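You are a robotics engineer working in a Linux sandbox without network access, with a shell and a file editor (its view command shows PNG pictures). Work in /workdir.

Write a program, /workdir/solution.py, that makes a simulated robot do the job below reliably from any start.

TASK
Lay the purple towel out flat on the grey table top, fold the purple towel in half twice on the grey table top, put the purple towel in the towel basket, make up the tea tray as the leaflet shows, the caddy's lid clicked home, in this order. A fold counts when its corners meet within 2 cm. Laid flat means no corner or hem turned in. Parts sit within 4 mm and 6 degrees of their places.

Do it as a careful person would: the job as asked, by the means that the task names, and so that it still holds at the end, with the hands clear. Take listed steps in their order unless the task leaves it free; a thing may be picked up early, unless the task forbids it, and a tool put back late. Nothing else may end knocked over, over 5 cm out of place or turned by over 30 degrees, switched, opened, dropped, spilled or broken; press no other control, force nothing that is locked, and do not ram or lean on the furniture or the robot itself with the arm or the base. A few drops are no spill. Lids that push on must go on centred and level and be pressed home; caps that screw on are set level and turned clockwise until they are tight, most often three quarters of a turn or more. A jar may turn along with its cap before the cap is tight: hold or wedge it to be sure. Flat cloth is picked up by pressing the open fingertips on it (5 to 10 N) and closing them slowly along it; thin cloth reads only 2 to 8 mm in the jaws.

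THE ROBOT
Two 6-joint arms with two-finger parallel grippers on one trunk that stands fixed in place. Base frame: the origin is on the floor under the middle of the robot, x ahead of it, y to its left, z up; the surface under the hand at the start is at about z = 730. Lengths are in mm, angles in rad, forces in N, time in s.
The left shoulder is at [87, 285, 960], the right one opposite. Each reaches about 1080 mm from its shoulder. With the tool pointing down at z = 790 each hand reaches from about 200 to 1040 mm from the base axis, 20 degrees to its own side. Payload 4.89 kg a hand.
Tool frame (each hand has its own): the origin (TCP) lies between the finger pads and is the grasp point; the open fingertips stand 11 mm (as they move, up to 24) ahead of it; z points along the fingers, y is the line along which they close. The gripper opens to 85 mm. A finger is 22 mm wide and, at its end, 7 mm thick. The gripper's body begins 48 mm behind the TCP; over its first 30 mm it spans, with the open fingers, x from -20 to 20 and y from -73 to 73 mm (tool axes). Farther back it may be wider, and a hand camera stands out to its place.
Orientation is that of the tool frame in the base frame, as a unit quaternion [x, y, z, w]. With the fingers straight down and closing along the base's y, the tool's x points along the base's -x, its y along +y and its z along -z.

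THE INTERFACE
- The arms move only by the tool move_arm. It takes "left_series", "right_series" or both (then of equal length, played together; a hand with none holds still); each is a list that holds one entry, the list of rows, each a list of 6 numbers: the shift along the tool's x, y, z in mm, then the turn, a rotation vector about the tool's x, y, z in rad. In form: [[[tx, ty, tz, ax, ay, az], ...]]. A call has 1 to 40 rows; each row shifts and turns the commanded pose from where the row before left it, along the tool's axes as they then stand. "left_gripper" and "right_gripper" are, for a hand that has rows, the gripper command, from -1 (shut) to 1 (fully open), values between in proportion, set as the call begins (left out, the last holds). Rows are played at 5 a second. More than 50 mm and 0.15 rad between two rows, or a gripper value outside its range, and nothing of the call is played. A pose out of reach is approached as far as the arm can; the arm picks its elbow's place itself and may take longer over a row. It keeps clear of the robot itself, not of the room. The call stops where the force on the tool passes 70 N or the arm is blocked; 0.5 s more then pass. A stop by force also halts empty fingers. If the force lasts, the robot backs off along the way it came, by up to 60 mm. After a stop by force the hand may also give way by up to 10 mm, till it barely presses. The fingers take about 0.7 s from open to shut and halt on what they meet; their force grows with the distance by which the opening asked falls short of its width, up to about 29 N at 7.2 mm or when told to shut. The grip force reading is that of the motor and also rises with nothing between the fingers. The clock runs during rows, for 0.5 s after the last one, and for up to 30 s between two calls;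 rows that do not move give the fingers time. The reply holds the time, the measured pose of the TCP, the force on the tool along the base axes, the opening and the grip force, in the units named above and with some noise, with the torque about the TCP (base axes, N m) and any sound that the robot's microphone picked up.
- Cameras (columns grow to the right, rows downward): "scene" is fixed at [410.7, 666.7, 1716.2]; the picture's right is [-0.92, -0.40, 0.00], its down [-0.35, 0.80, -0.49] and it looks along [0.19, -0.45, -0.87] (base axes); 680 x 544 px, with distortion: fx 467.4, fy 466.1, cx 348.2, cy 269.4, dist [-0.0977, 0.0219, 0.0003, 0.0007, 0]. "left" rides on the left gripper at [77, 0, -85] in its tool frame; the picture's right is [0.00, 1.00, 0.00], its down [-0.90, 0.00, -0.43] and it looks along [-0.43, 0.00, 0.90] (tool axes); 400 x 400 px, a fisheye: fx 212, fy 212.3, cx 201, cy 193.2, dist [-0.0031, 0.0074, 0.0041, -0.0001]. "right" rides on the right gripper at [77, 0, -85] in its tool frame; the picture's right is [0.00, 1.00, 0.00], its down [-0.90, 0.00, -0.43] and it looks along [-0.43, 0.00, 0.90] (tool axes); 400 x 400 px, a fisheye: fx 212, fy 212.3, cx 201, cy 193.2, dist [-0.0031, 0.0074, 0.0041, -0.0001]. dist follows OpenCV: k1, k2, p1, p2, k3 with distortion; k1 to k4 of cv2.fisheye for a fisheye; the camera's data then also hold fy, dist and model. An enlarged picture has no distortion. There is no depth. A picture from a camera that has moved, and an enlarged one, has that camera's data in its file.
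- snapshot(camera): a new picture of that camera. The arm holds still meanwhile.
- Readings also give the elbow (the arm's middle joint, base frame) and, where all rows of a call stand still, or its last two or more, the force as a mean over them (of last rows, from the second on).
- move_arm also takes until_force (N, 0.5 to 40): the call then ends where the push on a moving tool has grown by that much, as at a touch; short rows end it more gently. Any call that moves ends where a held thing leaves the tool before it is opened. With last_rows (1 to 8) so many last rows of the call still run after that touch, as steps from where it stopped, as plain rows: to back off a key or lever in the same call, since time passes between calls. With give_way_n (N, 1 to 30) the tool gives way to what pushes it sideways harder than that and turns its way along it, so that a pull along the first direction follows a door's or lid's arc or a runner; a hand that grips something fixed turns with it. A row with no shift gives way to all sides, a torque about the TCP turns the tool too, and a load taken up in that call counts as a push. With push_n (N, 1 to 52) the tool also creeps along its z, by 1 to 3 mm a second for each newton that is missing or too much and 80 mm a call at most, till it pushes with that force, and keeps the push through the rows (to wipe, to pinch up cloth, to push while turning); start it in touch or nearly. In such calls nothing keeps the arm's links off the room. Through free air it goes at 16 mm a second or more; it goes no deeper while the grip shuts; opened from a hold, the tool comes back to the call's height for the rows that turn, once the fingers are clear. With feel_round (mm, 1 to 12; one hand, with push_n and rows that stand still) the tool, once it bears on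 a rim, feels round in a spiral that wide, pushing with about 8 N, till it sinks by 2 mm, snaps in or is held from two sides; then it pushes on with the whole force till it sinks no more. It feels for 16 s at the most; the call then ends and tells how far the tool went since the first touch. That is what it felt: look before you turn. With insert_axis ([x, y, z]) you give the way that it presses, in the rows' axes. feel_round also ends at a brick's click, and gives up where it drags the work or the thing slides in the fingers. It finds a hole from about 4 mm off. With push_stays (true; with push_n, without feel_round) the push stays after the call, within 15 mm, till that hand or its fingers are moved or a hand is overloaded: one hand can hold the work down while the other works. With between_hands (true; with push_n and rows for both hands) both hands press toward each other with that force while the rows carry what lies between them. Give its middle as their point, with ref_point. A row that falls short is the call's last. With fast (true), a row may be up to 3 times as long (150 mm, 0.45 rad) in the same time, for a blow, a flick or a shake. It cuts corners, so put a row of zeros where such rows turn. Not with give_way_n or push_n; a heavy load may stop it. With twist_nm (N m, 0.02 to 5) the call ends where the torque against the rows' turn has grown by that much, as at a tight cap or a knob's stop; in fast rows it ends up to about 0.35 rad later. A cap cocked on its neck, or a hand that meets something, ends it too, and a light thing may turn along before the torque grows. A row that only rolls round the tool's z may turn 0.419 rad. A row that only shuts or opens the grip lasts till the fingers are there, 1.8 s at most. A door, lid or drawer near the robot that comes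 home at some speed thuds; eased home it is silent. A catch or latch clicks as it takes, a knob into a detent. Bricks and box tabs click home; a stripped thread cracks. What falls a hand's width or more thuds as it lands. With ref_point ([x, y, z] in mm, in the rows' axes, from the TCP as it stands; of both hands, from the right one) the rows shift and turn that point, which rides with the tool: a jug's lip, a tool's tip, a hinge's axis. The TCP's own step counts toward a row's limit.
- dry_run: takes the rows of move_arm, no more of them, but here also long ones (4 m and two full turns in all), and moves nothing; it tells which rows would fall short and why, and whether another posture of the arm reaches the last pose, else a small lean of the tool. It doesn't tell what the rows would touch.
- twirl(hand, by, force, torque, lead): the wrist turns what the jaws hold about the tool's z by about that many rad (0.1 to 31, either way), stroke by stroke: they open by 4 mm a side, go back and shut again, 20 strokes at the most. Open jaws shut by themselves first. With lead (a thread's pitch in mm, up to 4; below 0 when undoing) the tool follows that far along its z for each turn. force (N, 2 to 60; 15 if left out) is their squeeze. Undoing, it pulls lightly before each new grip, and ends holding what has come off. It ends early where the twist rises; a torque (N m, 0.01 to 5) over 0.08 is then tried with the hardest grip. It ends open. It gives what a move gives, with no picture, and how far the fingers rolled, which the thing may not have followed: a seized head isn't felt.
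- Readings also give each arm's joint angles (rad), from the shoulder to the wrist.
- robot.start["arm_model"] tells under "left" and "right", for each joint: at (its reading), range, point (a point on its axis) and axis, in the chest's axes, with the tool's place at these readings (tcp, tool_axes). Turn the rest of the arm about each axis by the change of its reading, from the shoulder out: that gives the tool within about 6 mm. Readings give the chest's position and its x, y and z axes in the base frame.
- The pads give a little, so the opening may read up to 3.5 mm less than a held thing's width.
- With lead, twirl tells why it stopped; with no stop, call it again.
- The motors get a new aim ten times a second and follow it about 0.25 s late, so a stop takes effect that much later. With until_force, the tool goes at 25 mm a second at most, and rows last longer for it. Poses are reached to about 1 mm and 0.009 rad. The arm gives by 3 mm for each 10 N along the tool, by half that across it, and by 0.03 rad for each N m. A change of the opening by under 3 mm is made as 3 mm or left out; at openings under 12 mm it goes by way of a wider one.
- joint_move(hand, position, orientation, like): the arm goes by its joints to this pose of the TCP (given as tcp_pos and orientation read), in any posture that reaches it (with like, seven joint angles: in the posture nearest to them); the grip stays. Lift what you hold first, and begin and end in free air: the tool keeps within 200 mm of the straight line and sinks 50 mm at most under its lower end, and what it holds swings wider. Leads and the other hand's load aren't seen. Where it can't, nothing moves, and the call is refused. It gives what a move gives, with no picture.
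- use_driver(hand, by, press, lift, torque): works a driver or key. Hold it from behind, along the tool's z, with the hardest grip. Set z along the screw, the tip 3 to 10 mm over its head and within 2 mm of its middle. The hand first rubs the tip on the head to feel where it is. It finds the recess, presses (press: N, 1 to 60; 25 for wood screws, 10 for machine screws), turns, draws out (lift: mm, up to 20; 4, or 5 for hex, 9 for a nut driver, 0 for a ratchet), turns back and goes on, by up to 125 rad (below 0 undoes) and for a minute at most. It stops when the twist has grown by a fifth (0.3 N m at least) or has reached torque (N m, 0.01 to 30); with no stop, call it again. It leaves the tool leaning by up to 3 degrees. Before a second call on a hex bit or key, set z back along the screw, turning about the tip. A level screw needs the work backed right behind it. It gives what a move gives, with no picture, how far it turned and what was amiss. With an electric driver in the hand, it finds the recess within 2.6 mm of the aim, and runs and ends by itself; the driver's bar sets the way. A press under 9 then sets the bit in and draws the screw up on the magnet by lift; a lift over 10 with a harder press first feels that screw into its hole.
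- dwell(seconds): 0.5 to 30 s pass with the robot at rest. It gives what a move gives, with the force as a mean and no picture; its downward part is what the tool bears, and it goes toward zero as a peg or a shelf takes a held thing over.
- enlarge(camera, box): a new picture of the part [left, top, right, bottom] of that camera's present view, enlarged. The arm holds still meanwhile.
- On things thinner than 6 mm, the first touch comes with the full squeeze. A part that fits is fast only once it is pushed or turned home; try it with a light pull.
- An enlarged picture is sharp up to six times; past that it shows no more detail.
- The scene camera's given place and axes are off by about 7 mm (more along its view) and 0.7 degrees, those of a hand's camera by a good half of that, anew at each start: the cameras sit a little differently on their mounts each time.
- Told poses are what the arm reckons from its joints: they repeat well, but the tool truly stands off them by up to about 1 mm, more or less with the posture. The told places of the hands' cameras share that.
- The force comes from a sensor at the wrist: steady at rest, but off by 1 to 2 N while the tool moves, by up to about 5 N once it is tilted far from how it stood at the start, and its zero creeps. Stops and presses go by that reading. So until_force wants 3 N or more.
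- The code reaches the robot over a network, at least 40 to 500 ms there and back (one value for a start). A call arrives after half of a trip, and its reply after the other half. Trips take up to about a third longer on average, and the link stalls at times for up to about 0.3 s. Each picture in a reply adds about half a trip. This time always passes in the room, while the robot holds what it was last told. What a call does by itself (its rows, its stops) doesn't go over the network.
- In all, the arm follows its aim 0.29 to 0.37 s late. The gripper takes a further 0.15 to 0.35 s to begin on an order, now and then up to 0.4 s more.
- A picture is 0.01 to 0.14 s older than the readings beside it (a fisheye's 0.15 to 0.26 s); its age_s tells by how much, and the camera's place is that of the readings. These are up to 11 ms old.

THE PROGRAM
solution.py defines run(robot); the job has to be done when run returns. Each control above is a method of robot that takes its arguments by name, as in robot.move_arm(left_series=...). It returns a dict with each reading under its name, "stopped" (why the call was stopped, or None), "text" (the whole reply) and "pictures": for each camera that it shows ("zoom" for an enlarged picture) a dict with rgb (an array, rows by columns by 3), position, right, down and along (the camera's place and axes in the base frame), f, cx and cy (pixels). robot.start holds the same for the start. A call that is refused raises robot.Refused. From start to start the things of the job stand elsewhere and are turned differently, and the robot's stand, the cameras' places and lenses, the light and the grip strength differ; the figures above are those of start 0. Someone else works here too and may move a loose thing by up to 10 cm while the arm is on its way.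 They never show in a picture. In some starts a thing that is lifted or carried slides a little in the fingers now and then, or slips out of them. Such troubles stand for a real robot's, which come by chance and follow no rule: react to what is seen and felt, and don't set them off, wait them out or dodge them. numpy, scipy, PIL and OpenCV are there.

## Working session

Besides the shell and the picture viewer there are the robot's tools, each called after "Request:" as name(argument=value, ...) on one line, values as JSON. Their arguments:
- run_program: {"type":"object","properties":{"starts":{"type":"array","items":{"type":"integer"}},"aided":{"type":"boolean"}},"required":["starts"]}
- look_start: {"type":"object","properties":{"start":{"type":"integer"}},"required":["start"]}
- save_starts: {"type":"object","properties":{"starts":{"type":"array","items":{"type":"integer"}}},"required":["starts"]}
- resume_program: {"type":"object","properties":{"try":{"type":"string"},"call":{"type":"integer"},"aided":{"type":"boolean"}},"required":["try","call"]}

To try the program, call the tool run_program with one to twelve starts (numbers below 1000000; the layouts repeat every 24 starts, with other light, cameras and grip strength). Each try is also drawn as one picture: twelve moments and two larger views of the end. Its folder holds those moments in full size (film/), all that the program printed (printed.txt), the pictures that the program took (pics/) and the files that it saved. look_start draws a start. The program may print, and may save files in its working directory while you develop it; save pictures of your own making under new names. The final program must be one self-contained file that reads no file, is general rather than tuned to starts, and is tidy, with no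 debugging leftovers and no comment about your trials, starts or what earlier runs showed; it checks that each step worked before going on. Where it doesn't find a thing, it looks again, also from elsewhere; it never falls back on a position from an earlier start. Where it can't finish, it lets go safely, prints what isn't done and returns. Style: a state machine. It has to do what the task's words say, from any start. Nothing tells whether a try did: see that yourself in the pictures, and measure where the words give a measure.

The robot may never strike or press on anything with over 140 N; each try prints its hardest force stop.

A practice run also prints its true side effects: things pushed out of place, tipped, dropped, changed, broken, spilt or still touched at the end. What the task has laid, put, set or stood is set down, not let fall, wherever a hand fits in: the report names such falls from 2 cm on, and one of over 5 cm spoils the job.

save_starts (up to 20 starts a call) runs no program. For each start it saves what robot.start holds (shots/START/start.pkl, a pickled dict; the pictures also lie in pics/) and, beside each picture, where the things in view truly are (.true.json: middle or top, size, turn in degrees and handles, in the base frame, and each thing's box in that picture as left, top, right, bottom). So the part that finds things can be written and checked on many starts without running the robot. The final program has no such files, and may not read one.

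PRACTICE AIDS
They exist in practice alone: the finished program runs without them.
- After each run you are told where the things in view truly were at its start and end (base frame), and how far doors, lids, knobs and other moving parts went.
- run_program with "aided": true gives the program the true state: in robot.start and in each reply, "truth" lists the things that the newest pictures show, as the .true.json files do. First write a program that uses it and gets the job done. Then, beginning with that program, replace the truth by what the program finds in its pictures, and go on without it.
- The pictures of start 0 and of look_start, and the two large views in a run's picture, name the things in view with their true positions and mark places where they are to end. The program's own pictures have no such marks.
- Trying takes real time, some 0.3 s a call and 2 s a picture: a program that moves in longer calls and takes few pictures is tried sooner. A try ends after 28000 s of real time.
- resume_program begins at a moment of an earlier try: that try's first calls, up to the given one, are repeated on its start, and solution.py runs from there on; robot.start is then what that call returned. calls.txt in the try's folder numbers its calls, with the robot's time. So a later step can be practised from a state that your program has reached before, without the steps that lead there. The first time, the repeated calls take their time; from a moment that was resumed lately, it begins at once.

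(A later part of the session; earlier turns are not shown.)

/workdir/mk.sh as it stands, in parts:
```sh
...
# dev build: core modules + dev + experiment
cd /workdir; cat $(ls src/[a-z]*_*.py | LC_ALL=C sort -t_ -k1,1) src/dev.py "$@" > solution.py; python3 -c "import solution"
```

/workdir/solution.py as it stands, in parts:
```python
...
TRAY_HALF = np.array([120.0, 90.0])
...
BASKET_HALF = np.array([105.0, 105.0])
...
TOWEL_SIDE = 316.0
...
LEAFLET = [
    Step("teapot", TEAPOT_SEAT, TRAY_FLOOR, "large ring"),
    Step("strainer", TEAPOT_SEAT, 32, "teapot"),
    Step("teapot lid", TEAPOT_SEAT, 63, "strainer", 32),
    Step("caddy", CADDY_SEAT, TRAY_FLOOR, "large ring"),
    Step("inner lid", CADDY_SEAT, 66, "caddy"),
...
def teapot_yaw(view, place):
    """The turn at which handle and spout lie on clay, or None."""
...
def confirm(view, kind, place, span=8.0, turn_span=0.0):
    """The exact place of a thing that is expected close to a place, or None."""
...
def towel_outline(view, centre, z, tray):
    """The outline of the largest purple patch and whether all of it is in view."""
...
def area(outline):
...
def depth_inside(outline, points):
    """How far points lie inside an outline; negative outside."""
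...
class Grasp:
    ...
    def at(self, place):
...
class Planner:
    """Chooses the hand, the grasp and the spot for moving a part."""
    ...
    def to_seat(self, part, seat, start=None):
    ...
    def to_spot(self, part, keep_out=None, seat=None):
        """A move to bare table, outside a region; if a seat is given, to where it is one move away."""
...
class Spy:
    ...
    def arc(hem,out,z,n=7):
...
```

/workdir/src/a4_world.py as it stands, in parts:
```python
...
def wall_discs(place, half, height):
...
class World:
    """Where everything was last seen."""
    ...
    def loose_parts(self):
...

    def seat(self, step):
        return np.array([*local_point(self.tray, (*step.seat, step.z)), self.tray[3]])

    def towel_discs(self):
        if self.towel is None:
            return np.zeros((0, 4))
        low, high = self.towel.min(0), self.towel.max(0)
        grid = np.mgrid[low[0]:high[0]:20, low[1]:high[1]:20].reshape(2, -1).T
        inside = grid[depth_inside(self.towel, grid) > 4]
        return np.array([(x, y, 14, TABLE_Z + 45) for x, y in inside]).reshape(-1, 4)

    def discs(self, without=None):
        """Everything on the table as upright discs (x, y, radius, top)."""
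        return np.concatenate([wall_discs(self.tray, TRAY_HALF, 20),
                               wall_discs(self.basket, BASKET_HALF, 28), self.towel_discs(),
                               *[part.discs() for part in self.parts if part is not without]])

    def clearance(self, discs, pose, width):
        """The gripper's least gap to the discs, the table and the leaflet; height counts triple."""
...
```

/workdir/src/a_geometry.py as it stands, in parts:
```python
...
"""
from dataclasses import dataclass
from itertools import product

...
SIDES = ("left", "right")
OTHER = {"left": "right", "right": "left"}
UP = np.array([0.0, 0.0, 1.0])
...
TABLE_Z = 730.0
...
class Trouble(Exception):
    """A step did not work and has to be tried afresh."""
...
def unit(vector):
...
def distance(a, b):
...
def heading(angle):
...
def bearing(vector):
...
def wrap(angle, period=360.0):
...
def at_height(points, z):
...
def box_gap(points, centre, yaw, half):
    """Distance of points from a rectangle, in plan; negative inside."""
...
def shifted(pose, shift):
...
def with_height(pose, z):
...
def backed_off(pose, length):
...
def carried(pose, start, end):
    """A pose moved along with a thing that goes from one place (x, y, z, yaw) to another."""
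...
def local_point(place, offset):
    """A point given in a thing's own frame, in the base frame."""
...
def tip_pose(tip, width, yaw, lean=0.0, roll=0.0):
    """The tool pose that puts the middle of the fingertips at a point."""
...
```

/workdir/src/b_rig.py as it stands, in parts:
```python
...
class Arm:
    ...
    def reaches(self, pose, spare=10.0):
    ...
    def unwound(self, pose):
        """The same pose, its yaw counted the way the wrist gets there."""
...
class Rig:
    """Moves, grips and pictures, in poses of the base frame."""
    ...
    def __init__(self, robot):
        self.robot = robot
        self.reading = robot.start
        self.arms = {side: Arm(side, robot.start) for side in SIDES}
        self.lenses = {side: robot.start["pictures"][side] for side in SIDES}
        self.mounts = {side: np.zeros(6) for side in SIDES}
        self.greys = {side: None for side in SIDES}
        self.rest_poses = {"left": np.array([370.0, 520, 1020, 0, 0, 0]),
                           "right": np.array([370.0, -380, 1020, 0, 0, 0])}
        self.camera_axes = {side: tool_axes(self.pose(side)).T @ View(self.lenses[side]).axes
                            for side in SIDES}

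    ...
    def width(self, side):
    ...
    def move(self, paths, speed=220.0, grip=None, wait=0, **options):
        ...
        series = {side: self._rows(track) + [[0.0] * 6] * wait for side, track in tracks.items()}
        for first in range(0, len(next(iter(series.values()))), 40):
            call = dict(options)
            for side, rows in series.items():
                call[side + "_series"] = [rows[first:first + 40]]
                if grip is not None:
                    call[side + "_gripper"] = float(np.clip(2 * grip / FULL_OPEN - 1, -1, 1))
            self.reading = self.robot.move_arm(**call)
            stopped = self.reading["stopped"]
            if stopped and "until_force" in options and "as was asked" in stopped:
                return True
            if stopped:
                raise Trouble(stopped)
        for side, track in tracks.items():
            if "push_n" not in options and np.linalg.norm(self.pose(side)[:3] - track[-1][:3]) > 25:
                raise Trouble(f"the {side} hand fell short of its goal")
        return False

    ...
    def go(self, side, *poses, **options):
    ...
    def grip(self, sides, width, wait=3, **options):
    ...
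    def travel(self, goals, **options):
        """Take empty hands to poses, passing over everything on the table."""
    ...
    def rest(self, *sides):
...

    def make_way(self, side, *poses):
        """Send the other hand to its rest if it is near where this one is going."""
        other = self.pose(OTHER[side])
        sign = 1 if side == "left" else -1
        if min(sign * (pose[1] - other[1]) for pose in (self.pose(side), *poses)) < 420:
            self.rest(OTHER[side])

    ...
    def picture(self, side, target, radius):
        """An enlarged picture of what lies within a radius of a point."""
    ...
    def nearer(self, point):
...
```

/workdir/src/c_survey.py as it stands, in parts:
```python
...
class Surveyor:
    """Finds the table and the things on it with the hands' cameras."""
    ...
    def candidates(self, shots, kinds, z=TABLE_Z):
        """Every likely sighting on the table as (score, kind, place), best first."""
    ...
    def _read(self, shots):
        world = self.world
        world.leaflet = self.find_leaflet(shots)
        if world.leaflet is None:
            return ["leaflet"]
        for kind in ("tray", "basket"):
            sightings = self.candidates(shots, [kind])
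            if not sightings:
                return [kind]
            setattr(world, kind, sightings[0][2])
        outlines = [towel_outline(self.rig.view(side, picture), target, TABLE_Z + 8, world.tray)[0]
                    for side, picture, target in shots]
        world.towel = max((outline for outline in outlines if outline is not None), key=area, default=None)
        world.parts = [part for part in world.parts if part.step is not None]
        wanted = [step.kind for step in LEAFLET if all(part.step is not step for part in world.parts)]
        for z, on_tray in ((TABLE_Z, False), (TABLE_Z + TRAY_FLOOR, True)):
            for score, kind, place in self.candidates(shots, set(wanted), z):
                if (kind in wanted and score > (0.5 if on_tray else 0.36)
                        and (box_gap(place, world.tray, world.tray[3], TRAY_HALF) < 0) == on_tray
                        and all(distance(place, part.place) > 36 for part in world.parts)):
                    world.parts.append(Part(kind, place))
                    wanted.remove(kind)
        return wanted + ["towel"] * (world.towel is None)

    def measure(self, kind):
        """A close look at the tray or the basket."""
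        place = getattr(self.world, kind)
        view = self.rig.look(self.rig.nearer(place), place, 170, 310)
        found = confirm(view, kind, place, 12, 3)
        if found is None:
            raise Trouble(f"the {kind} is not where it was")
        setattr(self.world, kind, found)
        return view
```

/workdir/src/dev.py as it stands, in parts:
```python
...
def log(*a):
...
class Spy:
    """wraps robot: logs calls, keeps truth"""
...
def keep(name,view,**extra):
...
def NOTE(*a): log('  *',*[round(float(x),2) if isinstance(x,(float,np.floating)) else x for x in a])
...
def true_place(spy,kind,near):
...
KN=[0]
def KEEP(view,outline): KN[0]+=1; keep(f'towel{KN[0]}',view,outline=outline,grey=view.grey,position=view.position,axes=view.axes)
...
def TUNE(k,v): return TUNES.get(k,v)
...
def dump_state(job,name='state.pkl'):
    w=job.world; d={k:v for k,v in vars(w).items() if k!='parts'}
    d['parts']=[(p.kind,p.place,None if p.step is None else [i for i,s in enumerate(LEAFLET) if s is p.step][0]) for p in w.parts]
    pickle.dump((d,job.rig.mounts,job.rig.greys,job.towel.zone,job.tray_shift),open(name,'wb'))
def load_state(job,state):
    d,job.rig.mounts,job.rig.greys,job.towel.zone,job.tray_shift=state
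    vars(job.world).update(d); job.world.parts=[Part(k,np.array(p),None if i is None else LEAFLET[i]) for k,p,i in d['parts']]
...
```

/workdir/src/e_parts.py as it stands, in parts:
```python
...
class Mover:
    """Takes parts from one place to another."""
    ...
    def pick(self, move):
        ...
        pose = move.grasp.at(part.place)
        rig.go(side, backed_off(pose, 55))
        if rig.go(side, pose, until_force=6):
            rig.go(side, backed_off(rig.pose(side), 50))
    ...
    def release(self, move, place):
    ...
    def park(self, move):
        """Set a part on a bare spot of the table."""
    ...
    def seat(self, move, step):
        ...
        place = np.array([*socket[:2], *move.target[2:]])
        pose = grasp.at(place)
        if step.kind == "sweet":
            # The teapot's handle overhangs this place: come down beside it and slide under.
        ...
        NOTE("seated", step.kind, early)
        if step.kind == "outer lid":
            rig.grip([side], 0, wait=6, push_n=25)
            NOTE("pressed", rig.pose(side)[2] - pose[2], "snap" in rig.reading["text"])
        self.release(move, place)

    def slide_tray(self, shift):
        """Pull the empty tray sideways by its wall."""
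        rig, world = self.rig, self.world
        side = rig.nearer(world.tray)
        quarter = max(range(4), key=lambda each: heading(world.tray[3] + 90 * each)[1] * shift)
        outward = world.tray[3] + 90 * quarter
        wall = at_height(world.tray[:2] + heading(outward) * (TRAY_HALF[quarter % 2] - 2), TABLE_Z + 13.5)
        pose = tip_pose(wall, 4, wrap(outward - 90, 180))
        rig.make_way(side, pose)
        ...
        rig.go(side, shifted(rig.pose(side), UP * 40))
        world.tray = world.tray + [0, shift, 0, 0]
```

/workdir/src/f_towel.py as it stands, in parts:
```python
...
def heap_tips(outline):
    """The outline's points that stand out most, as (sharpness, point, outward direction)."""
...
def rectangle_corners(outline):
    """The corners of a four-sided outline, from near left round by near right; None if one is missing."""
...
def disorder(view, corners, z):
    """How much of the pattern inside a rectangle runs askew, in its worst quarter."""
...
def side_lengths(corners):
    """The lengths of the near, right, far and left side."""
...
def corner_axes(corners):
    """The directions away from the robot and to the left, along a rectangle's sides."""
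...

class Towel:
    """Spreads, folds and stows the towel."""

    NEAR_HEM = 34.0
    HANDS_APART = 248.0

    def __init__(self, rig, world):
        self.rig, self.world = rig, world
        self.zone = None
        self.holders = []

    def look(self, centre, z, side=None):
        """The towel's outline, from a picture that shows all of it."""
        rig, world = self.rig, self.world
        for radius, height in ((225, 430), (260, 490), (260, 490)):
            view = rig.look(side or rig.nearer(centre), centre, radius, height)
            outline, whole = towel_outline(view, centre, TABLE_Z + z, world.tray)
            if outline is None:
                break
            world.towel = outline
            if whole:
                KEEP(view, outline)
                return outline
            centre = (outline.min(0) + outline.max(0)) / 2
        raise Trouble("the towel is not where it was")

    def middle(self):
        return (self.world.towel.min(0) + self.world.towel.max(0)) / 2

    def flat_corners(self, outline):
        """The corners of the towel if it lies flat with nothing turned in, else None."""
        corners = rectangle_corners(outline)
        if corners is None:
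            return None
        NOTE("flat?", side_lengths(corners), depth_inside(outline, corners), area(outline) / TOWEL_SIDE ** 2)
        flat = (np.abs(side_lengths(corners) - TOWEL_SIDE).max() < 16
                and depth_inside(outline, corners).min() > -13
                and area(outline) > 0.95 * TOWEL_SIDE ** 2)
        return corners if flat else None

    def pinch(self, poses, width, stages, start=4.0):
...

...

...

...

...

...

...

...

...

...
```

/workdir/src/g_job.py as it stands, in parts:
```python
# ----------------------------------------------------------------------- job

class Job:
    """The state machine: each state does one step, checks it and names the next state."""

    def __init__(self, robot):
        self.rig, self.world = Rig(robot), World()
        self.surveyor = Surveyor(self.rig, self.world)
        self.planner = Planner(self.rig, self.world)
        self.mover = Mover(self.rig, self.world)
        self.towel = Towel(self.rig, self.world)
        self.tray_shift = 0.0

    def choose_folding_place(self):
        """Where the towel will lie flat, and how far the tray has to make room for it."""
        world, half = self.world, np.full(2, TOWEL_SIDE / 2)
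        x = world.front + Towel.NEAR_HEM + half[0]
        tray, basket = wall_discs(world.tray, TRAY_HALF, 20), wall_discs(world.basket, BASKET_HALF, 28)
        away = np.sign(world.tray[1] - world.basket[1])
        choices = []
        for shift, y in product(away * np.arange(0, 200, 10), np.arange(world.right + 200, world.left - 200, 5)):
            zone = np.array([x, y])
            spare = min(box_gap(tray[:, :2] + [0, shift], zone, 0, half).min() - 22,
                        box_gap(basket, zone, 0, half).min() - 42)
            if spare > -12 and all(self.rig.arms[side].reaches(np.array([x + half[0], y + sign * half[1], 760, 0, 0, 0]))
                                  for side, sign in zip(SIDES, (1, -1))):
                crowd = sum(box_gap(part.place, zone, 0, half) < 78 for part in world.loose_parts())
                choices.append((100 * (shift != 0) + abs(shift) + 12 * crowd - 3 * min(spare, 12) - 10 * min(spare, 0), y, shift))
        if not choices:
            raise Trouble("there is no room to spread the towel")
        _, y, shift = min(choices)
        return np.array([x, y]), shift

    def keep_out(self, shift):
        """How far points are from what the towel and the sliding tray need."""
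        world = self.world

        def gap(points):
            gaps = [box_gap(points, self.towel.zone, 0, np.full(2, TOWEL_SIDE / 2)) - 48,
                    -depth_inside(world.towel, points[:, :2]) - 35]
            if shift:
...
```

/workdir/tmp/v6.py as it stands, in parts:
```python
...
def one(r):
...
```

```bash
cd /workdir && mkdir -p bak && cp -r src bak/src_1000 && python3 - <<'EOF'
import re
p='src/f_towel.py'
s=open(p).read()
head=s[:s.index('class Towel:')]
new='''class Towel:
    """Spreads, folds and stows the towel."""

    NEAR_HEM = 34.0
    HANDS_APART = 248.0
    # By the number of folds: the height of the edges, and the limits of the width and the depth.
    FORMS = [(5, (298, 332), (298, 332)), (10, (300, 338), (145, 164)), (14, (145, 180), (145, 174))]

    def __init__(self, rig, world):
        self.rig, self.world = rig, world
        self.zone = None
        self.holders = []
        self.folds = 0
        self.spreads = 0

    def middle(self):
        return (self.world.towel.min(0) + self.world.towel.max(0)) / 2

    def look(self, centre):
        """Take the towel's outline from a picture that shows all of it."""
        rig, world = self.rig, self.world
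        for radius, height in ((225, 430), (260, 490), (260, 490)):
            view = rig.look(rig.nearer(centre), centre, radius, height)
            outline, whole = towel_outline(view, centre, TABLE_Z + self.FORMS[self.folds][0], world.tray)
            if outline is None:
                break
            world.towel = outline
            if whole:
                KEEP(view, outline)
                return view
            centre = self.middle()
        raise Trouble("the towel is not where it was")

    def tidy_corners(self, view):
        """The corners if the towel lies as it should after its folds, with nothing turned in."""
        outline = self.world.towel
        z, widths, depths = self.FORMS[self.folds]
        corners = rectangle_corners(outline)
        if corners is None:
            return None
        sides = side_lengths(corners)
        NOTE("tidy?", self.folds, corners.round().tolist(), sides, depth_inside(outline, corners),
             area(outline) / area(corners), disorder(view, corners, z))
        if self.in_basket():
            widths = depths = (140, 186)
        tidy = (all(low < length < high for length, (low, high) in zip(sides, (widths, depths) * 2))
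                and depth_inside(outline, corners).min() > -13 - 3 * self.folds
                and area(outline) > 0.94 * area(corners)
                and disorder(view, corners, z) < 0.32)
        return corners if tidy else None

    def overhang(self):
        """How far the towel stands out over the basket's rim."""
        basket = self.world.basket
        return box_gap(self.world.towel, basket, basket[3], BASKET_HALF).max()

    def in_basket(self):
        return self.overhang() < 15

    def approach(self, poses, width, start, push):
        """Come down on the cloth with open fingers until they press on it."""
        rig = self.rig
        rig.travel({side: shifted(pose, UP * 70) for side, pose in poses.items()}, grip=width)
        rig.move({side: [shifted(pose, UP * start)] for side, pose in poses.items()}, speed=120)
        rig.grip(poses, width, wait=3 + int(start / 3), push_n=push)
        self.holders = sorted({*self.holders, *poses})

    def pinch_hems(self, hems, width, inset, thickness):
        """Pinch all layers at (point, outward): the outer finger slides on the table, the inner one stays."""
        rig = self.rig

        def pose(side, opening):
            point, outward = hems[side]
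            facing = (1, -1 if side == "left" else 1)
            yaw = max(bearing(outward) + np.array([-90, 90]), key=lambda each: heading(each) @ facing)
            tilt = np.arcsin(min(0.35, thickness / (opening + 7)))
            middle = point - outward * (inset + (width - max(opening, 8)) / 2)
            tip = at_height(middle, TABLE_Z + (opening / 2 + 7) * np.sin(tilt))
            return tip_pose(tip, opening, wrap(yaw), 0, -np.degrees(tilt) * (heading(yaw + 90) @ outward))

        self.approach({side: pose(side, width) for side in hems}, width, 4, 8)
        openings_ = width * np.array([1, 0.66, 0.38, 0])
        for before, after in zip(openings_, openings_[1:]):
            steps = {side: (pose(side, after) - pose(side, before)) * [1, 1, 0, 1, 1, 1] for side in hems}
            rig.move({side: [rig.pose(side) + step] for side, step in steps.items()},
                     speed=max(np.linalg.norm(step[:2]) for step in steps.values()) * 1.7, grip=after, wait=1, push_n=8)
        self.check_hold()

    def check_hold(self):
        if any(self.rig.width(side) < 1.5 for side in self.holders):
            raise Trouble("the towel is not between the fingers")

    def let_go(self, width=30):
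        sides, self.holders = self.holders, []
        self.rig.grip(sides, width)
        self.rig.move({side: [shifted(self.rig.pose(side), UP * 80)] for side in sides}, speed=120)

    def lay_down(self):
        """After trouble, put a towel that is still held on the folding place."""
        if not self.holders:
            return
        self.folds = 0
        if max(self.rig.pose(side)[2] for side in self.holders) > 900:
            self.lay_out(self.HANDS_APART - 30)
        else:
            self.rig.move({side: [with_height(self.rig.pose(side), min(self.rig.pose(side)[2], TABLE_Z + 70))]
                           for side in self.holders}, speed=100)
            self.let_go()

    def tip_grips(self):
        """Poses for both hands on the tips that most likely are neighbouring corners, else for one."""
        rig, world = self.rig, self.world
        discs = world.discs(without="towel")
        options = {side: [] for side in SIDES}
        for (sharpness, point, outward), side in product(heap_tips(world.towel), SIDES):
            yaw = bearing(outward) + (-90 if side == "left" else 90)
            pose = tip_pose(at_height(point - outward * 26, TABLE_Z + 6), 46, wrap(yaw))
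            if rig.arms[side].reaches(pose) and abs(pose[3]) < 135 and world.clearance(discs, pose, 46) > 3:
                options[side].append((sharpness, pose))
        pairs = [(a + b + distance(left, right) / 1500, left, right)
                 for (a, left), (b, right) in product(options["left"], options["right"])
                 if left[1] - right[1] > 130 and distance(left, right) < TOWEL_SIDE - 15]
        if pairs:
            return dict(zip(SIDES, max(pairs, key=lambda pair: pair[0])[1:]))
        singles = [(sharpness, side, pose) for side in SIDES for sharpness, pose in options[side]]
        if not singles:
            raise Trouble("no corner of the towel can be reached")
        _, side, pose = max(singles, key=lambda single: single[0])
        return {side: pose}

    def side_by_side(self, x, y, z, apart):
        """Poses for the holding hands round a point."""
        offsets = (apart / 2, -apart / 2) if len(self.holders) == 2 else (0,)
        return {side: np.array([x, y + offset, z, 0, 0, 0]) for side, offset in zip(self.holders, offsets)}

    def lead(self, stations, apart, **options):
        poses = [self.side_by_side(*station, apart) for station in stations]
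        return self.rig.move({side: [each[side] for each in poses] for side in self.holders}, **options)

    def spread(self):
        """Lift the towel by two corners and draw it onto the table over the front edge."""
        rig, grips = self.rig, self.tip_grips()
        self.folds, self.spreads = 0, self.spreads + 1
        rig.rest(*set(SIDES) - set(grips))
        self.approach(grips, 46, 16, 7)
        for opening in (25, 12, 0):
            rig.grip(grips, opening, push_n=7)
        self.check_hold()
        rig.move({side: [shifted(rig.pose(side), UP * 40)] for side in grips}, speed=80)
        poses = list(grips.values())
        above = (*(np.mean(poses, 0)[:2] - [40, 0]), 1120 if len(grips) == 2 else 1230)
        apart = min(distance(poses[0], poses[-1]), self.HANDS_APART)
        self.lead([above], apart, speed=140)
        if len(grips) == 2:
            taut = self.lead([above], self.HANDS_APART, until_force=5)
            apart = distance(rig.pose("left"), rig.pose("right")) - 10 * taut
        self.check_hold()
        self.lay_out(apart)

    def lay_out(self, apart):
        front, y = self.world.front, self.zone[1]
        high = max(self.rig.pose(side)[2] for side in self.holders)
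        far = front + self.NEAR_HEM + 270
        self.lead([(front - 40, y, high), (front - 40, y, 950)], apart, speed=200, wait=2)
        self.lead([(front + 62, y, 860), (front + 162, y, 800), (far, y, 775), (far, y, 760)], apart, speed=125)
        self.let_go()

    def flip(self, flips, rise):
        """Lead the pinched hems over in an arc. Flips are (start, end, yaw, lean) by hand."""
        self.rig.move({side: [tip_pose(at_height(start + (end - start) * (1 - np.cos(angle)) / 2,
                                                 TABLE_Z + 12 + rise * angle / np.pi + TUNE("h", 100) * np.sin(angle)),
                                       0, yaw, lean) for angle in np.linspace(0, np.pi, 12)[1:]]
                       for side, (start, end, yaw, lean) in flips.items()})
        self.check_hold()
        self.let_go()
        self.folds += 1

    def fold_first(self, corners):
        """Both hands bring the far corners onto the near ones.

        The upper layer goes a little to the left, as it will be the inner one of the second fold.
        """
        away, left = corner_axes(corners)
        hems, flips = {}, {}
        for side, far, near, sign in (("left", 3, 0, 1), ("right", 2, 1, -1)):
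            inward = -left * sign * 20
            hems[side] = (corners[far] + inward, away)
            flips[side] = (corners[far] + inward - away * 30,
                           corners[near] + inward + away * TUNE("f1", 48) + left * TUNE("skew", 10),
                           bearing(away) - 90 * sign, 0)
        self.pinch_hems(hems, 40, 14, 4)
        self.flip(flips, TUNE("z1", 4))

    def fold_second(self, corners):
        """Both hands, one behind the other, bring the right end of the strip onto the left one."""
        away, left = corner_axes(corners)
        hems, flips = {}, {}
        for side, start, end, inward, lean in (("right", 1, 0, TUNE("in2", 25), 25), ("left", 2, 3, -22, 0)):
            hems[side] = (corners[start] + away * inward, -left)
            flips[side] = (hems[side][0] + left * 32, corners[end] + away * inward - left * TUNE("f2", 48),
                           bearing(away), lean)
        self.rig.rest("left")
        self.pinch_hems({"right": hems["right"]}, 44, 14, 8)
        start, _, yaw, lean = flips["right"]
        self.rig.go("right", tip_pose(at_height(start, TABLE_Z + 12), 0, yaw, lean))
        self.pinch_hems({"left": hems["left"]}, 44, 14, 8)
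        self.flip(flips, TUNE("z2", 14))

    def landing(self, side):
        """The path on which a hand lays the hanging towel along one of the basket's diagonals."""
        world, basket = self.world, self.world.basket
        discs = world.discs(without="towel")
        paths = []
        for direction in basket[3] + 45 + 90 * np.arange(4):
            path = [tip_pose(at_height(basket[:2] + heading(direction) * (TUNE("end", 63) - 188 * (1 - np.cos(angle))),
                                       TABLE_Z + 18 + 190 * np.sin(angle)),
                             0, wrap(direction - 90), 0, -10 * (1 - min(angle, 1)))
                    for angle in np.linspace(np.pi / 2, 0, 7)]
            path.insert(0, with_height(path[0], 1035))
            if all(self.rig.arms[side].reaches(pose) for pose in path) and world.clearance(discs, path[-1], 34) > 2:
                paths.append(path)
        if not paths:
            raise Trouble("the basket cannot be reached")
        return min(paths, key=lambda path: abs(self.rig.arms[side].unwound(path[0])[3]))

    def stow(self, corners):
        """Lift the folded towel by its four corners and lay it into the basket."""
        rig, side = self.rig, "right"
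        path = self.landing(side)
        away, left = corner_axes(corners)
        outward = unit(left - away)
        point = corners[0] - outward * 8
        rig.rest(OTHER[side])
        self.pinch_hems({side: (point, outward)}, 56, 20, 15)
        rig.go(side, *[tip_pose(at_height(point - outward * (40 + 0.1 * height), TABLE_Z + 8 + height),
                                0, bearing(outward) - 90, 0, -20 * max(1 - height / 90, 0))
                       for height in (15, 45, 90, 273)], speed=100, wait=2)
        self.check_hold()
        rig.go(side, path[0], speed=130, wait=4)
        self.check_hold()
        rig.go(side, *path[1:], speed=80, wait=2)
        self.let_go(34)
'''
open(p,'w').write(head+new)

p='src/a4_world.py'
s=open(p).read()
s=s.replace('''        """Everything on the table as upright discs (x, y, radius, top)."""
        return np.concatenate([wall_discs(self.tray, TRAY_HALF, 20),
                               wall_discs(self.basket, BASKET_HALF, 28), self.towel_discs(),
                               *[part.discs() for part in self.parts if part is not without]])
''','''        """Everything on the table as upright discs (x, y, radius, top), but for a part or the "towel"."""
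        discs = [wall_discs(self.tray, TRAY_HALF, 20), wall_discs(self.basket, BASKET_HALF, 28)]
        discs += [part.discs() for part in self.parts if part is not without]
        if self.towel is not None and without != "towel":
            discs.append(self.towel_discs())
        return np.concatenate(discs)
''')
s=s.replace('''        if self.towel is None:
            return np.zeros((0, 4))
        low, high''','''        low, high''')
s=s.replace('''    def seat(self, step):''','''    def seated(self, step):
        return next((part for part in self.parts if part.step is step), None)

    def top_parts(self):
        """The seated parts that nothing covers."""
        return list({step.seat: self.seated(step) for step in LEAFLET if self.seated(step)}.values())

    def set_tray(self, place):
        """Note the tray's place; what is seated on it goes along."""
        for part in self.parts:
            if part.step is not None:
                part.place = carried(part.place, self.tray, place)
        self.tray = place

    def seat(self, step):''')
open(p,'w').write(s)

p='src/c_survey.py'
s=open(p).read()
s=s.replace('''        for kind in ("tray", "basket"):
            sightings = self.candidates(shots, [kind])
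            if not sightings:
                return [kind]
            setattr(world, kind, sightings[0][2])
''','''        trays, baskets = self.candidates(shots, ["tray"]), self.candidates(shots, ["basket"])
        NOTE("trays", [round(t[0], 2) for t in trays], "baskets", [round(t[0], 2) for t in baskets])
        if not (trays and baskets):
            return ["basket" if trays else "tray"]
        world.set_tray(trays[0][2])
        world.basket = baskets[0][2]
''')
s=s.replace("if all(part.step is not step for part in world.parts)]","if not world.seated(step)]")
s=s[:s.index('    def measure(self, kind):')]+'''    def measure(self, kind, place):
        """The exact place of the tray or the basket, from a close look."""
        view = self.rig.look(self.rig.nearer(place), place, 170, 310)
        found = confirm(view, kind, place, 12, 3)
        if found is None:
            raise Trouble(f"the {kind} is not where it was")
        return found

    def is_seated(self, part):
        """Whether a part that nothing covers sits in its place on the tray."""
        seat = self.world.seat(part.step)
        view = self.rig.look(self.rig.nearer(seat), seat, 175, 310)
        tray = confirm(view, "tray", self.world.tray, 6, 2)
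        if tray is None:
            raise Trouble("the tray is not where it was")
        self.world.set_tray(tray)
        seat = self.world.seat(part.step)
        view = self.rig.picture(self.rig.nearer(seat), seat[:3] + UP * 30, 105)
        found = confirm(view, part.kind, seat, 8, 8 * (part.kind == "sweet"))
        KEEP_PART(view, part, seat, found)
        if found is None:
            return False
        if part.kind == "teapot":
            found[3] = teapot_yaw(view, found) or 0
        NOTE("check", part.kind, found[:2] - seat[:2], wrap(found[3] - seat[3]))
        return distance(found, seat) < 3 and abs(wrap(found[3] - seat[3])) < 4.5


'''
open(p,'w').write(s)

p='src/b_rig.py'
s=open(p).read()
s=s.replace('''            stopped = self.reading["stopped"]
''','''            self.snaps += "heard: snap" in self.reading["text"]
            stopped = self.reading["stopped"]
''')
s=s.replace('''        self.reading = robot.start
''','''        self.reading = robot.start
        self.snaps = 0
''')
s=s.replace('''    def make_way(self''','''    def withdraw(self):
        """Ease the fingers of a low hand open and draw it out upward."""
        for side in SIDES:
            pose = self.pose(side)
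            if pose[2] < self.SAFE_Z - 5:
                self.grip([side], self.width(side) + 12)
                pose = backed_off(pose, 25)
                self.go(side, pose, with_height(pose, self.SAFE_Z + 25), speed=100)

    def make_way(self''')
open(p,'w').write(s)

p='src/e_parts.py'
s=open(p).read()
s=s.replace('''        rig.go(side, backed_off(pose, 55))
''','''        rig.go(side, backed_off(pose, 55), wait=2)
        view = rig.picture(side, part.place[:3] + UP * 25, 70)
        still = confirm(view, part.kind, part.place, 6)
        NOTE("second look", part.kind, None if still is None else still[:2] - part.place[:2])
''')
s=s.replace('''        if step.kind == "outer lid":
            rig.grip([side], 0, wait=6, push_n=25)
            NOTE("pressed", rig.pose(side)[2] - pose[2], "snap" in rig.reading["text"])
        self.release(move, place)
''','''        if step.kind == "outer lid":
            self.press_home(side, snaps)
            NOTE("pressed", rig.pose(side)[2] - pose[2], rig.snaps - snaps)
        self.release(move, place)

    def press_home(self, side, snaps):
        """Press the held lid down until the microphone has heard more than so many snaps."""
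        for options in ({"push_n": 25}, {"push_n": 32, "feel_round": 3}):
            self.rig.grip([side], 0, wait=6, **options)
            if self.rig.snaps > snaps:
                return
        raise Trouble("the caddy's lid did not click")
''')
s=s.replace('''        pose = grasp.at(place)
        if step.kind == "sweet":''','''        pose, snaps = grasp.at(place), rig.snaps
        if step.kind == "sweet":''')
s=s.replace("        world.tray = world.tray + [0, shift, 0, 0]\n","        world.set_tray(world.tray + [0, shift, 0, 0])\n")
open(p,'w').write(s)

p='src/g_job.py'
s=open(p).read()
choose=s[s.index('    def choose_folding_place'):s.index('    def keep_out')]
s='''# ----------------------------------------------------------------------- job

class Job:
    """The state machine: each state does one step, checks it and names the next state."""

    MOST_VISITS = {"survey": 16, "make_room": 40, "spread": 8, "assemble": 45, "recover": 30}

    def __init__(self, robot):
        self.rig, self.world = Rig(robot), World()
        self.surveyor = Surveyor(self.rig, self.world)
        self.planner = Planner(self.rig, self.world)
        self.mover = Mover(self.rig, self.world)
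        self.towel = Towel(self.rig, self.world)
        self.failures = (Trouble, robot.Refused)
        self.corners = None
        self.tray_home = None
        self.stowed = False

    def run(self):
        state, visits = "survey", Counter()
        while state:
            visits[state] += 1
            if visits[state] > self.MOST_VISITS.get(state, 60):
                print(f"Giving up: too many tries at '{state}'.")
                break
            STATE(self, state)
            try:
                state = getattr(self, state)()
            except Replan as reason:
                print(f"Planning anew: {reason}.")
            except self.failures as reason:
                print(f"Trouble in '{state}': {reason}.")
                NOTE("TROUBLE", state, reason)
                state = "recover"
        self.finish()

    # States

    def survey(self):
        missing = self.surveyor.survey()
        NOTE("missing", missing)
        if self.stowed:
            return "return_tray"
        if "towel" in missing:
            raise Trouble("the towel was not found")
        return "make_room"

    def make_room(self):
        """Clear the folding place, one part at a time, and slide the tray aside if need be."""
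        world, towel = self.world, self.towel
        towel.look(towel.middle())
        towel.zone, shift = self.choose_folding_place()
        NOTE("zone", towel.zone, shift)

        def gap(points):
            return np.min([box_gap(points, towel.zone, 0, np.full(2, TOWEL_SIDE / 2)) - 48,
                           -depth_inside(world.towel, points[:, :2]) - 35, self.tray_lane(points, shift)], 0)

        self.clear(gap)
        if shift:
            world.set_tray(self.surveyor.measure("tray", world.tray))
            if self.tray_home is None:
                self.tray_home = world.tray
            self.mover.slide_tray(shift)
            world.set_tray(self.surveyor.measure("tray", world.tray))
        return self.judge_towel(towel.middle())

    def judge_towel(self, centre):
        """Look at the towel and name the state that it needs next."""
        self.corners = self.towel.tidy_corners(self.towel.look(centre))
        JUDGED(self)
        if self.corners is None:
            return "spread"
        if self.towel.in_basket():
            self.stowed = True
            return "return_tray"
        return ("fold_first", "fold_second", "stow")[self.towel.folds]

    def spread(self):
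        self.towel.spread()
        return self.judge_towel(self.towel.zone)

    def fold_first(self):
        self.towel.fold_first(self.corners)
        return self.judge_towel(self.corners.T @ [3, 3, 1, 1] / 8)

    def fold_second(self):
        self.towel.fold_second(self.corners)
        return self.judge_towel(self.corners.T @ [3, 1, 1, 3] / 8)

    def stow(self):
        self.world.basket = self.surveyor.measure("basket", self.world.basket)
        self.towel.stow(self.corners)
        return self.judge_towel(self.world.basket[:2])

    def return_tray(self):
        world = self.world
        world.set_tray(self.surveyor.measure("tray", world.tray))
        if self.tray_home is not None:
            shift = self.tray_home[1] - world.tray[1]
            if abs(shift) > 12:
                self.clear(lambda points: self.tray_lane(points, shift))
                self.mover.slide_tray(shift)
                return "return_tray"
            self.tray_home = None
        return "assemble"

    def assemble(self):
        """Make one move toward the leaflet's next step."""
        world, planner = self.world, self.planner
        step = next((step for step in LEAFLET if not world.seated(step)), None)
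        if step is None:
            return "inspect"
        seat = world.seat(step)
        parts = [part for part in world.loose_parts() if part.kind == step.kind]
        if not parts:
            raise Trouble(f"the {step.kind} was not found")
        move = first(planner.to_seat(part, seat) for part in parts)
        if move:
            NOTE("seat", move.part.kind, move.part.place, move.side, move.grasp.at(move.part.place), move.target)
            self.mover.seat(move, step)
            move.part.step = step
            if not self.surveyor.is_seated(move.part):
                NOTE("NOT SEATED")
            return "assemble"
        neighbours = sorted((other for other in world.loose_parts() if other not in parts),
                            key=lambda other: distance(other.place, parts[0].place))
        move = first(chain((planner.to_spot(part, seat=seat) for part in parts),
                           (planner.to_spot(other, lambda points: np.linalg.norm(points - parts[0].place[:2], axis=1) - 150)
                            for other in neighbours[:2])))
        if move is None:
            raise Trouble(f"the {step.kind} cannot be reached")
        NOTE("relay", move.part.kind, move.part.place, move.side, move.grasp.at(move.part.place), move.target)
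        self.mover.park(move)
        return "assemble"

    def inspect(self):
        for part in self.world.top_parts():
            if not self.surveyor.is_seated(part):
                NOTE("NOT SEATED")
        return None

    def recover(self):
        """Put down whatever is held and take the hands out, so that the table can be read anew."""
        for step in (self.towel.lay_down, self.mover.put_back, self.rig.withdraw):
            try:
                step()
            except self.failures as reason:
                print(f"Trouble while recovering: {reason}.")
        self.towel.holders, self.mover.holding = [], None
        return "survey"

    def finish(self):
        self.recover()
        try:
            self.rig.rest(*SIDES)
        except self.failures as reason:
            print(f"The hands did not reach their rest: {reason}.")
        undone = ["the towel"] * (not self.stowed) + [step.kind for step in LEAFLET if not self.world.seated(step)]
        print("Not done: " + ", ".join(undone) + "." if undone else "The job is done.")

    # Helpers

'''+choose+'''    def tray_lane(self, points, shift):
        """How far points are from what the tray and the hand need to slide by a shift."""
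        tray = self.world.tray
        if not shift:
            return np.full(len(points), np.inf)
        gaps = [box_gap(points, tray[:2] + [0, shift * share], tray[3], TRAY_HALF) - 12 for share in (0.5, 1)]
        hand = tray[:2] + [0, shift + np.sign(shift) * 120]
        return np.min([*gaps, np.linalg.norm(points[:, :2] - hand, axis=1) - 60], 0)

    def clear(self, gap):
        """Park the loose parts that reach into a region, given by the distance from it."""
        for _ in range(len(LEAFLET) + 1):
            in_the_way = [part for part in self.world.loose_parts() if (gap(part.discs()) < part.discs()[:, 2]).any()]
            if not in_the_way:
                return
            move = first(self.planner.to_spot(part, lambda points: gap(points) - 8)
                         for part in sorted(in_the_way, key=lambda part: -part.place[1]))
            if move is None:
                break
            NOTE("park", move.part.kind, move.part.place, move.side, move.grasp.at(move.part.place), move.target)
            self.mover.park(move)
        raise Trouble(f"the {in_the_way[0].kind} cannot be moved out of the way")


def first(candidates):
    return next(filter(None, candidates), None)


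def run(robot):
    Job(robot).run()
'''
open(p,'w').write(s)

p='src/a_geometry.py'
s=open(p).read()
s=s.replace('from dataclasses import dataclass\nfrom itertools import product','from collections import Counter\nfrom dataclasses import dataclass\nfrom itertools import chain, product')
open(p,'w').write(s)

p='src/dev.py'
s=open(p).read()
s=s.replace(",job.towel.zone,job.tray_shift),open",",job.towel.zone,job.tray_home,job.towel.folds,job.stowed,job.corners),open").replace("job.towel.zone,job.tray_shift=state","job.towel.zone,job.tray_home,job.towel.folds,job.stowed,job.corners=state")
s+='''
SPY=[None]
def spread_of(k): return max(distance(a,b) for a in k for b in k)
def STATE(job,state):
    spy=SPY[0]; log(f'=== {state} call {spy.n} real {time.time()-spy.t0:.0f}')
    if job.world.tray is not None:
        try: dump_state(job,f'state{spy.n}.pkl')
        except Exception as e: log('dump',e)
def JUDGED(job):
    spy=SPY[0]
    if 'purple towel' in spy.truth:
        t=spy.truth['purple towel'][0]; k=np.array(t['own_corners'])
        log('TOWEL folds',job.towel.folds,'ok' if job.corners is not None else 'BAD','spread %.0f'%spread_of(k),k.astype(int).tolist(),t['lies_open'],t['top_z'])
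def KEEP_PART(view,part,seat,found):
    KN[0]+=1; spy=SPY[0]; t=true_place(spy,part.kind,seat); tt=true_place(spy,'tray',seat)
    keep(f'part{KN[0]}',view,kind=part.kind,seat=seat,found=found,true=t,grey=view.grey,position=view.position,axes=view.axes)
    if t is not None and tt is not None:
        s=local_point(tt[:4],(*part.step.seat,0)); log('PART',part.kind,'true off',t[:2]-s[:2],'z',t[2],'yaw',round(wrap(t[3]-tt[3]),1),'tilt',t[4],'tray err',tt[:2]-SPY[1].world.tray[:2])
def dev_run(robot,state=None,at=None):
    import traceback
    spy=Spy(robot); job=Job(spy); SPY[:]=[spy,job]
    try:
        if state is not None: load_state(job,state)
        job.run(*([at] if at else []))
    except Exception: log(traceback.format_exc()); print(traceback.format_exc())
    log('real',time.time()-spy.t0)
'''
open(p,'w').write(s)
s=open('src/g_job.py').read()
s=s.replace('''    def run(self):
        state, visits = "survey", Counter()
''','''    def run(self, state="survey"):
        visits = Counter()
''')
open('src/g_job.py','w').write(s)
open('exp/full.py','w').write('def run(robot): dev_run(robot)\n')
EOF
./mk.sh exp/full.py && python3 -m pyflakes solution.py 2>/dev/null | head; python3 -c "import pyflakes" 
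```

```text
Traceback (most recent call last):
  File "<string>", line 1, in <module>
    import pyflakes
ModuleNotFoundError: No module named 'pyflakes'
```

Request:
run_program(starts=[49], aided=true)

```text
start 49: the program ran to its end; ended at 2266 s after 913 calls; force stops 0; side effects: none; picture: runs/034_start49/film.png
truly, at the start (base frame, mm): purple towel middle [680.0, -80.0, 749.0], its own corners [[588.0, -34.0, 733.0], [633.0, -139.0, 733.0], [658.0, -202.0, 738.0], [801.0, 30.0, 738.0]], 34% lying open; grey table top top [858.0, -80.0, 730.0], turned -90.0 degrees; chaki basket top [764.0, -460.0, 734.0], turned -91.0 degrees; lacquer tea tray middle [635.0, 355.0, 740.0], turned -172.0 degrees; clay teapot middle [926.0, 285.0, 762.0], turned 130.0 degrees; tea strainer middle [738.0, 75.0, 749.0], turned -173.0 degrees; clay teapot lid middle [863.0, 0.0, 744.0], turned 35.0 degrees; copper caddy middle [607.0, -211.0, 762.0], turned 167.0 degrees; inner caddy lid middle [725.0, -278.0, 739.0], turned -132.0 degrees; celadon cup middle [649.0, 92.0, 758.0], turned -55.0 degrees; celadon cup middle [551.0, -82.0, 758.0], turned 67.0 degrees; wrapped sweet middle [816.0, -175.0, 738.0], turned -12.0 degrees; outer caddy lid middle [561.0, -444.0, 745.0], turned -115.0 degrees; towel basket middle [764.0, -460.0, 744.0], turned -91.0 degrees
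truly, at the end (base frame, mm): purple towel middle [740.0, -436.0, 748.0], its own corners [[661.0, -374.0, 764.0], [680.0, -368.0, 778.0], [675.0, -358.0, 770.0], [672.0, -359.0, 761.0]], 25% lying open; grey table top top [858.0, -80.0, 730.0], turned -90.0 degrees; chaki basket top [764.0, -460.0, 734.0], turned -91.0 degrees; lacquer tea tray middle [635.0, 355.0, 740.0], turned -172.0 degrees; clay teapot middle [822.0, 174.0, 762.0], turned 139.0 degrees; tea strainer middle [809.0, 517.0, 749.0], turned -113.0 degrees; clay teapot lid middle [686.0, 535.0, 745.0], turned 75.0 degrees; copper caddy middle [909.0, 476.0, 762.0], turned -70.0 degrees; inner caddy lid middle [725.0, -278.0, 739.0], turned -132.0 degrees; celadon cup middle [829.0, 396.0, 758.0], turned -30.0 degrees; celadon cup middle [546.0, -305.0, 758.0], turned 47.0 degrees; wrapped sweet middle [568.0, 516.0, 738.0], turned -13.0 degrees; outer caddy lid middle [561.0, -444.0, 745.0], turned -115.0 degrees
Trouble in 'assemble': the teapot is not where it was.
Trouble in 'survey': not found: basket.
Trouble in 'survey': not found: basket.
Trouble in 'survey': not found: basket.
Trouble in 'survey': not found: basket.
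Trouble in 'survey': not found: basket.
Trouble in 'survey': not found: basket.
Trouble in 'survey': not found: basket.
Trouble in 'survey': not found: basket.
Trouble in 'survey': not found: basket.
Trouble in 'survey': not found: basket.
Trouble in 'survey': not found: basket.
Trouble in 'survey': not found: basket.
Trouble in 'survey': not found: basket.
Trouble in 'survey': not found: basket.
Trouble in 'survey': not found: basket.
Giving up: too many tries at 'survey'.
Not done: teapot, strainer, teapot lid, caddy, inner lid, outer lid, cup, cup, sweet.
```

```bash
cd /workdir && grep -v "^   #" runs/034_start49/log.txt | cut -c1-260 | head -70; tail -1 runs/034_start49/log.txt
```

```text
=== survey call 0 real 0
  * leaflet 0.63 [973.4 -91.2 730.   -2. ]
  * trays [np.float32(0.61), np.float32(0.61)] baskets [np.float32(0.44), np.float32(0.41), np.float32(0.39), np.float32(0.3)]
  * missing []
=== make_room call 50 real 113
  * zone [680.  26.] 0.0
  * park cup [650.1  91.9 730.    0. ] left [650.1  91.9 784.9 345.    0.    0. ] [828. 396. 730.  20.]
  * second look cup [ 0.6 -0.3]
  * set down cup 0.83
  * park strainer [737.8  74.9 730.    0. ] left [737.8  74.9 781.4 315.    0.    0. ] [808. 516. 730.  60.]
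  * second look strainer [-0.9  0. ]
  * set down strainer -0.04
  * park teapot lid [863.6   0.3 730.    0. ] left [863.4   0.3 774.7 345.   15.    0. ] [688. 536. 730.  40.]
  * second look teapot lid [0. 0.]
  * set down teapot lid 1.05
  * park cup [551.7 -82.7 730.    0. ] right [551.7 -82.7 784.9  15.    0.    0. ] [ 548. -304.  730.  340.]
  * second look cup [0.  0.3]
  * set down cup -0.27
  * park sweet [ 816.3 -174.5  730.   -12.8] left [ 812.5 -173.6  764.9  -12.8   25.     0. ] [568.  516.  730.  -12.8]
  * second look sweet [-0.2 -0.1]
  * set down sweet 0.25
  * park caddy [ 607.7 -212.2  730.     0. ] left [ 607.7 -212.2  778.4  255.     0.     0. ] [908. 476. 730. 120.]
  * second look caddy [-0.2  0.1]
  * set down caddy 0.25
TOWEL folds 0 BAD spread 273 [[588, -34, 733], [633, -139, 733], [658, -202, 738], [801, 30, 738]] 0.34 788.0
=== spread call 176 real 285
  * tidy? 0 [[514.0, 199.0], [509.0, -118.0], [814.0, -116.0], [828.0, 178.0]] [317.3 305.1 294.6 314.8] [-2.  -4.7 -0.1 -3.8] 1.0 0.24
TOWEL folds 0 BAD spread 431 [[518, 199, 733], [515, -119, 733], [805, -121, 756], [829, 176, 733]] 0.95 757.0
=== spread call 192 real 379
  * tidy? 0 [[519.0, 202.0], [502.0, -117.0], [818.0, -133.0], [836.0, 180.0]] [319.7 316.6 313.1 317.3] [-1.4 -3.  -9.6 -5.5] 1.0 0.16
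TOWEL folds 0 ok spread 441 [[522, 201, 733], [503, -116, 733], [813, -129, 733], [834, 175, 735]] 1.0 744.0
=== fold_first call 208 real 480
  * tidy? 1 [[527.0, 213.0], [497.0, -112.0], [655.0, -125.0], [682.0, 196.0]] [326.3 158.  322.2 156.5] [-6.3 -7.7 -0.6 -2.9] 0.99 0.2
TOWEL folds 1 ok spread 324 [[526, 202, 733], [505, -115, 733], [498, -103, 741], [535, 208, 747]] 0.52 747.0
=== fold_second call 220 real 548
  * tidy? 2 [[519.0, 207.0], [512.0, 45.0], [672.0, 42.0], [682.0, 200.0]] [162.5 159.4 159.1 163.4] [ -3.8  -1.6  -3.9 -10.3] 1.0 0.22
TOWEL folds 2 ok spread 15 [[525, 196, 733], [524, 194, 760], [519, 204, 742], [534, 203, 737]] 0.27 761.0
=== stow call 240 real 704
  * tidy? 2 [[663.0, -353.0], [660.0, -515.0], [822.0, -516.0], [826.0, -360.0]] [162.  161.4 156.4 163.9] [-6.6 -1.8 -6.5 -0.1] 0.99 0.22
TOWEL folds 2 ok spread 21 [[661, -374, 764], [680, -368, 778], [675, -358, 770], [672, -359, 761]] 0.25 778.0
=== return_tray call 256 real 926
=== assemble call 258 real 932
  * relay teapot [900.6 278.9 730.  131.3] left [947.2 319.8 780.3  41.3   0.    0. ] [788.  136.  730.  151.3]
  * second look teapot [0.2 0.8]
  * set down teapot 42.2
=== assemble call 278 real 989
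  * seat teapot [788.  136.  730.  151.3] left [819.1 192.9 779.2  61.3 -42.    0. ] [ 682.3  339.3  738.  -171.8]
  * TROUBLE assemble the teapot is not where it was
=== recover call 280 real 995
=== survey call 282 real 1000
  * leaflet 0.63 [973.4 -91.2 730.   -2. ]
  * trays [np.float32(0.61), np.float32(0.61)] baskets []
  * leaflet 0.45 [975.2 -97.2 730.   -2. ]
  * trays [np.float32(0.61), np.float32(0.61), np.float32(0.52), np.float32(0.49), np.float32(0.29)] baskets []
  * TROUBLE survey not found: basket
=== recover call 324 real 1173
=== survey call 324 real 1173
  * leaflet 0.64 [973.4 -91.2 730.   -2. ]
  * trays [np.float32(0.6), np.float32(0.6)] baskets []
  * leaflet 0.44 [975.2 -97.2 730.   -2. ]
  * trays [np.float32(0.6), np.float32(0.6), np.float32(0.52), np.float32(0.48), np.float32(0.31)] baskets []
  * TROUBLE survey not found: basket
=== recover call 366 real 1380
=== survey call 366 real 1380
  * leaflet 0.63 [973.4 -91.2 730.   -2. ]
  * trays [np.float32(0.6), np.float32(0.6)] baskets []
  * leaflet 0.44 [975.2 -97.2 730.   -2. ]
  * trays [np.float32(0.6), np.float32(0.6), np.float32(0.52), np.float32(0.48), np.float32(0.29)] baskets []
  * TROUBLE survey not found: basket
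=== recover call 408 real 1576
real 3875.2372629642487
```

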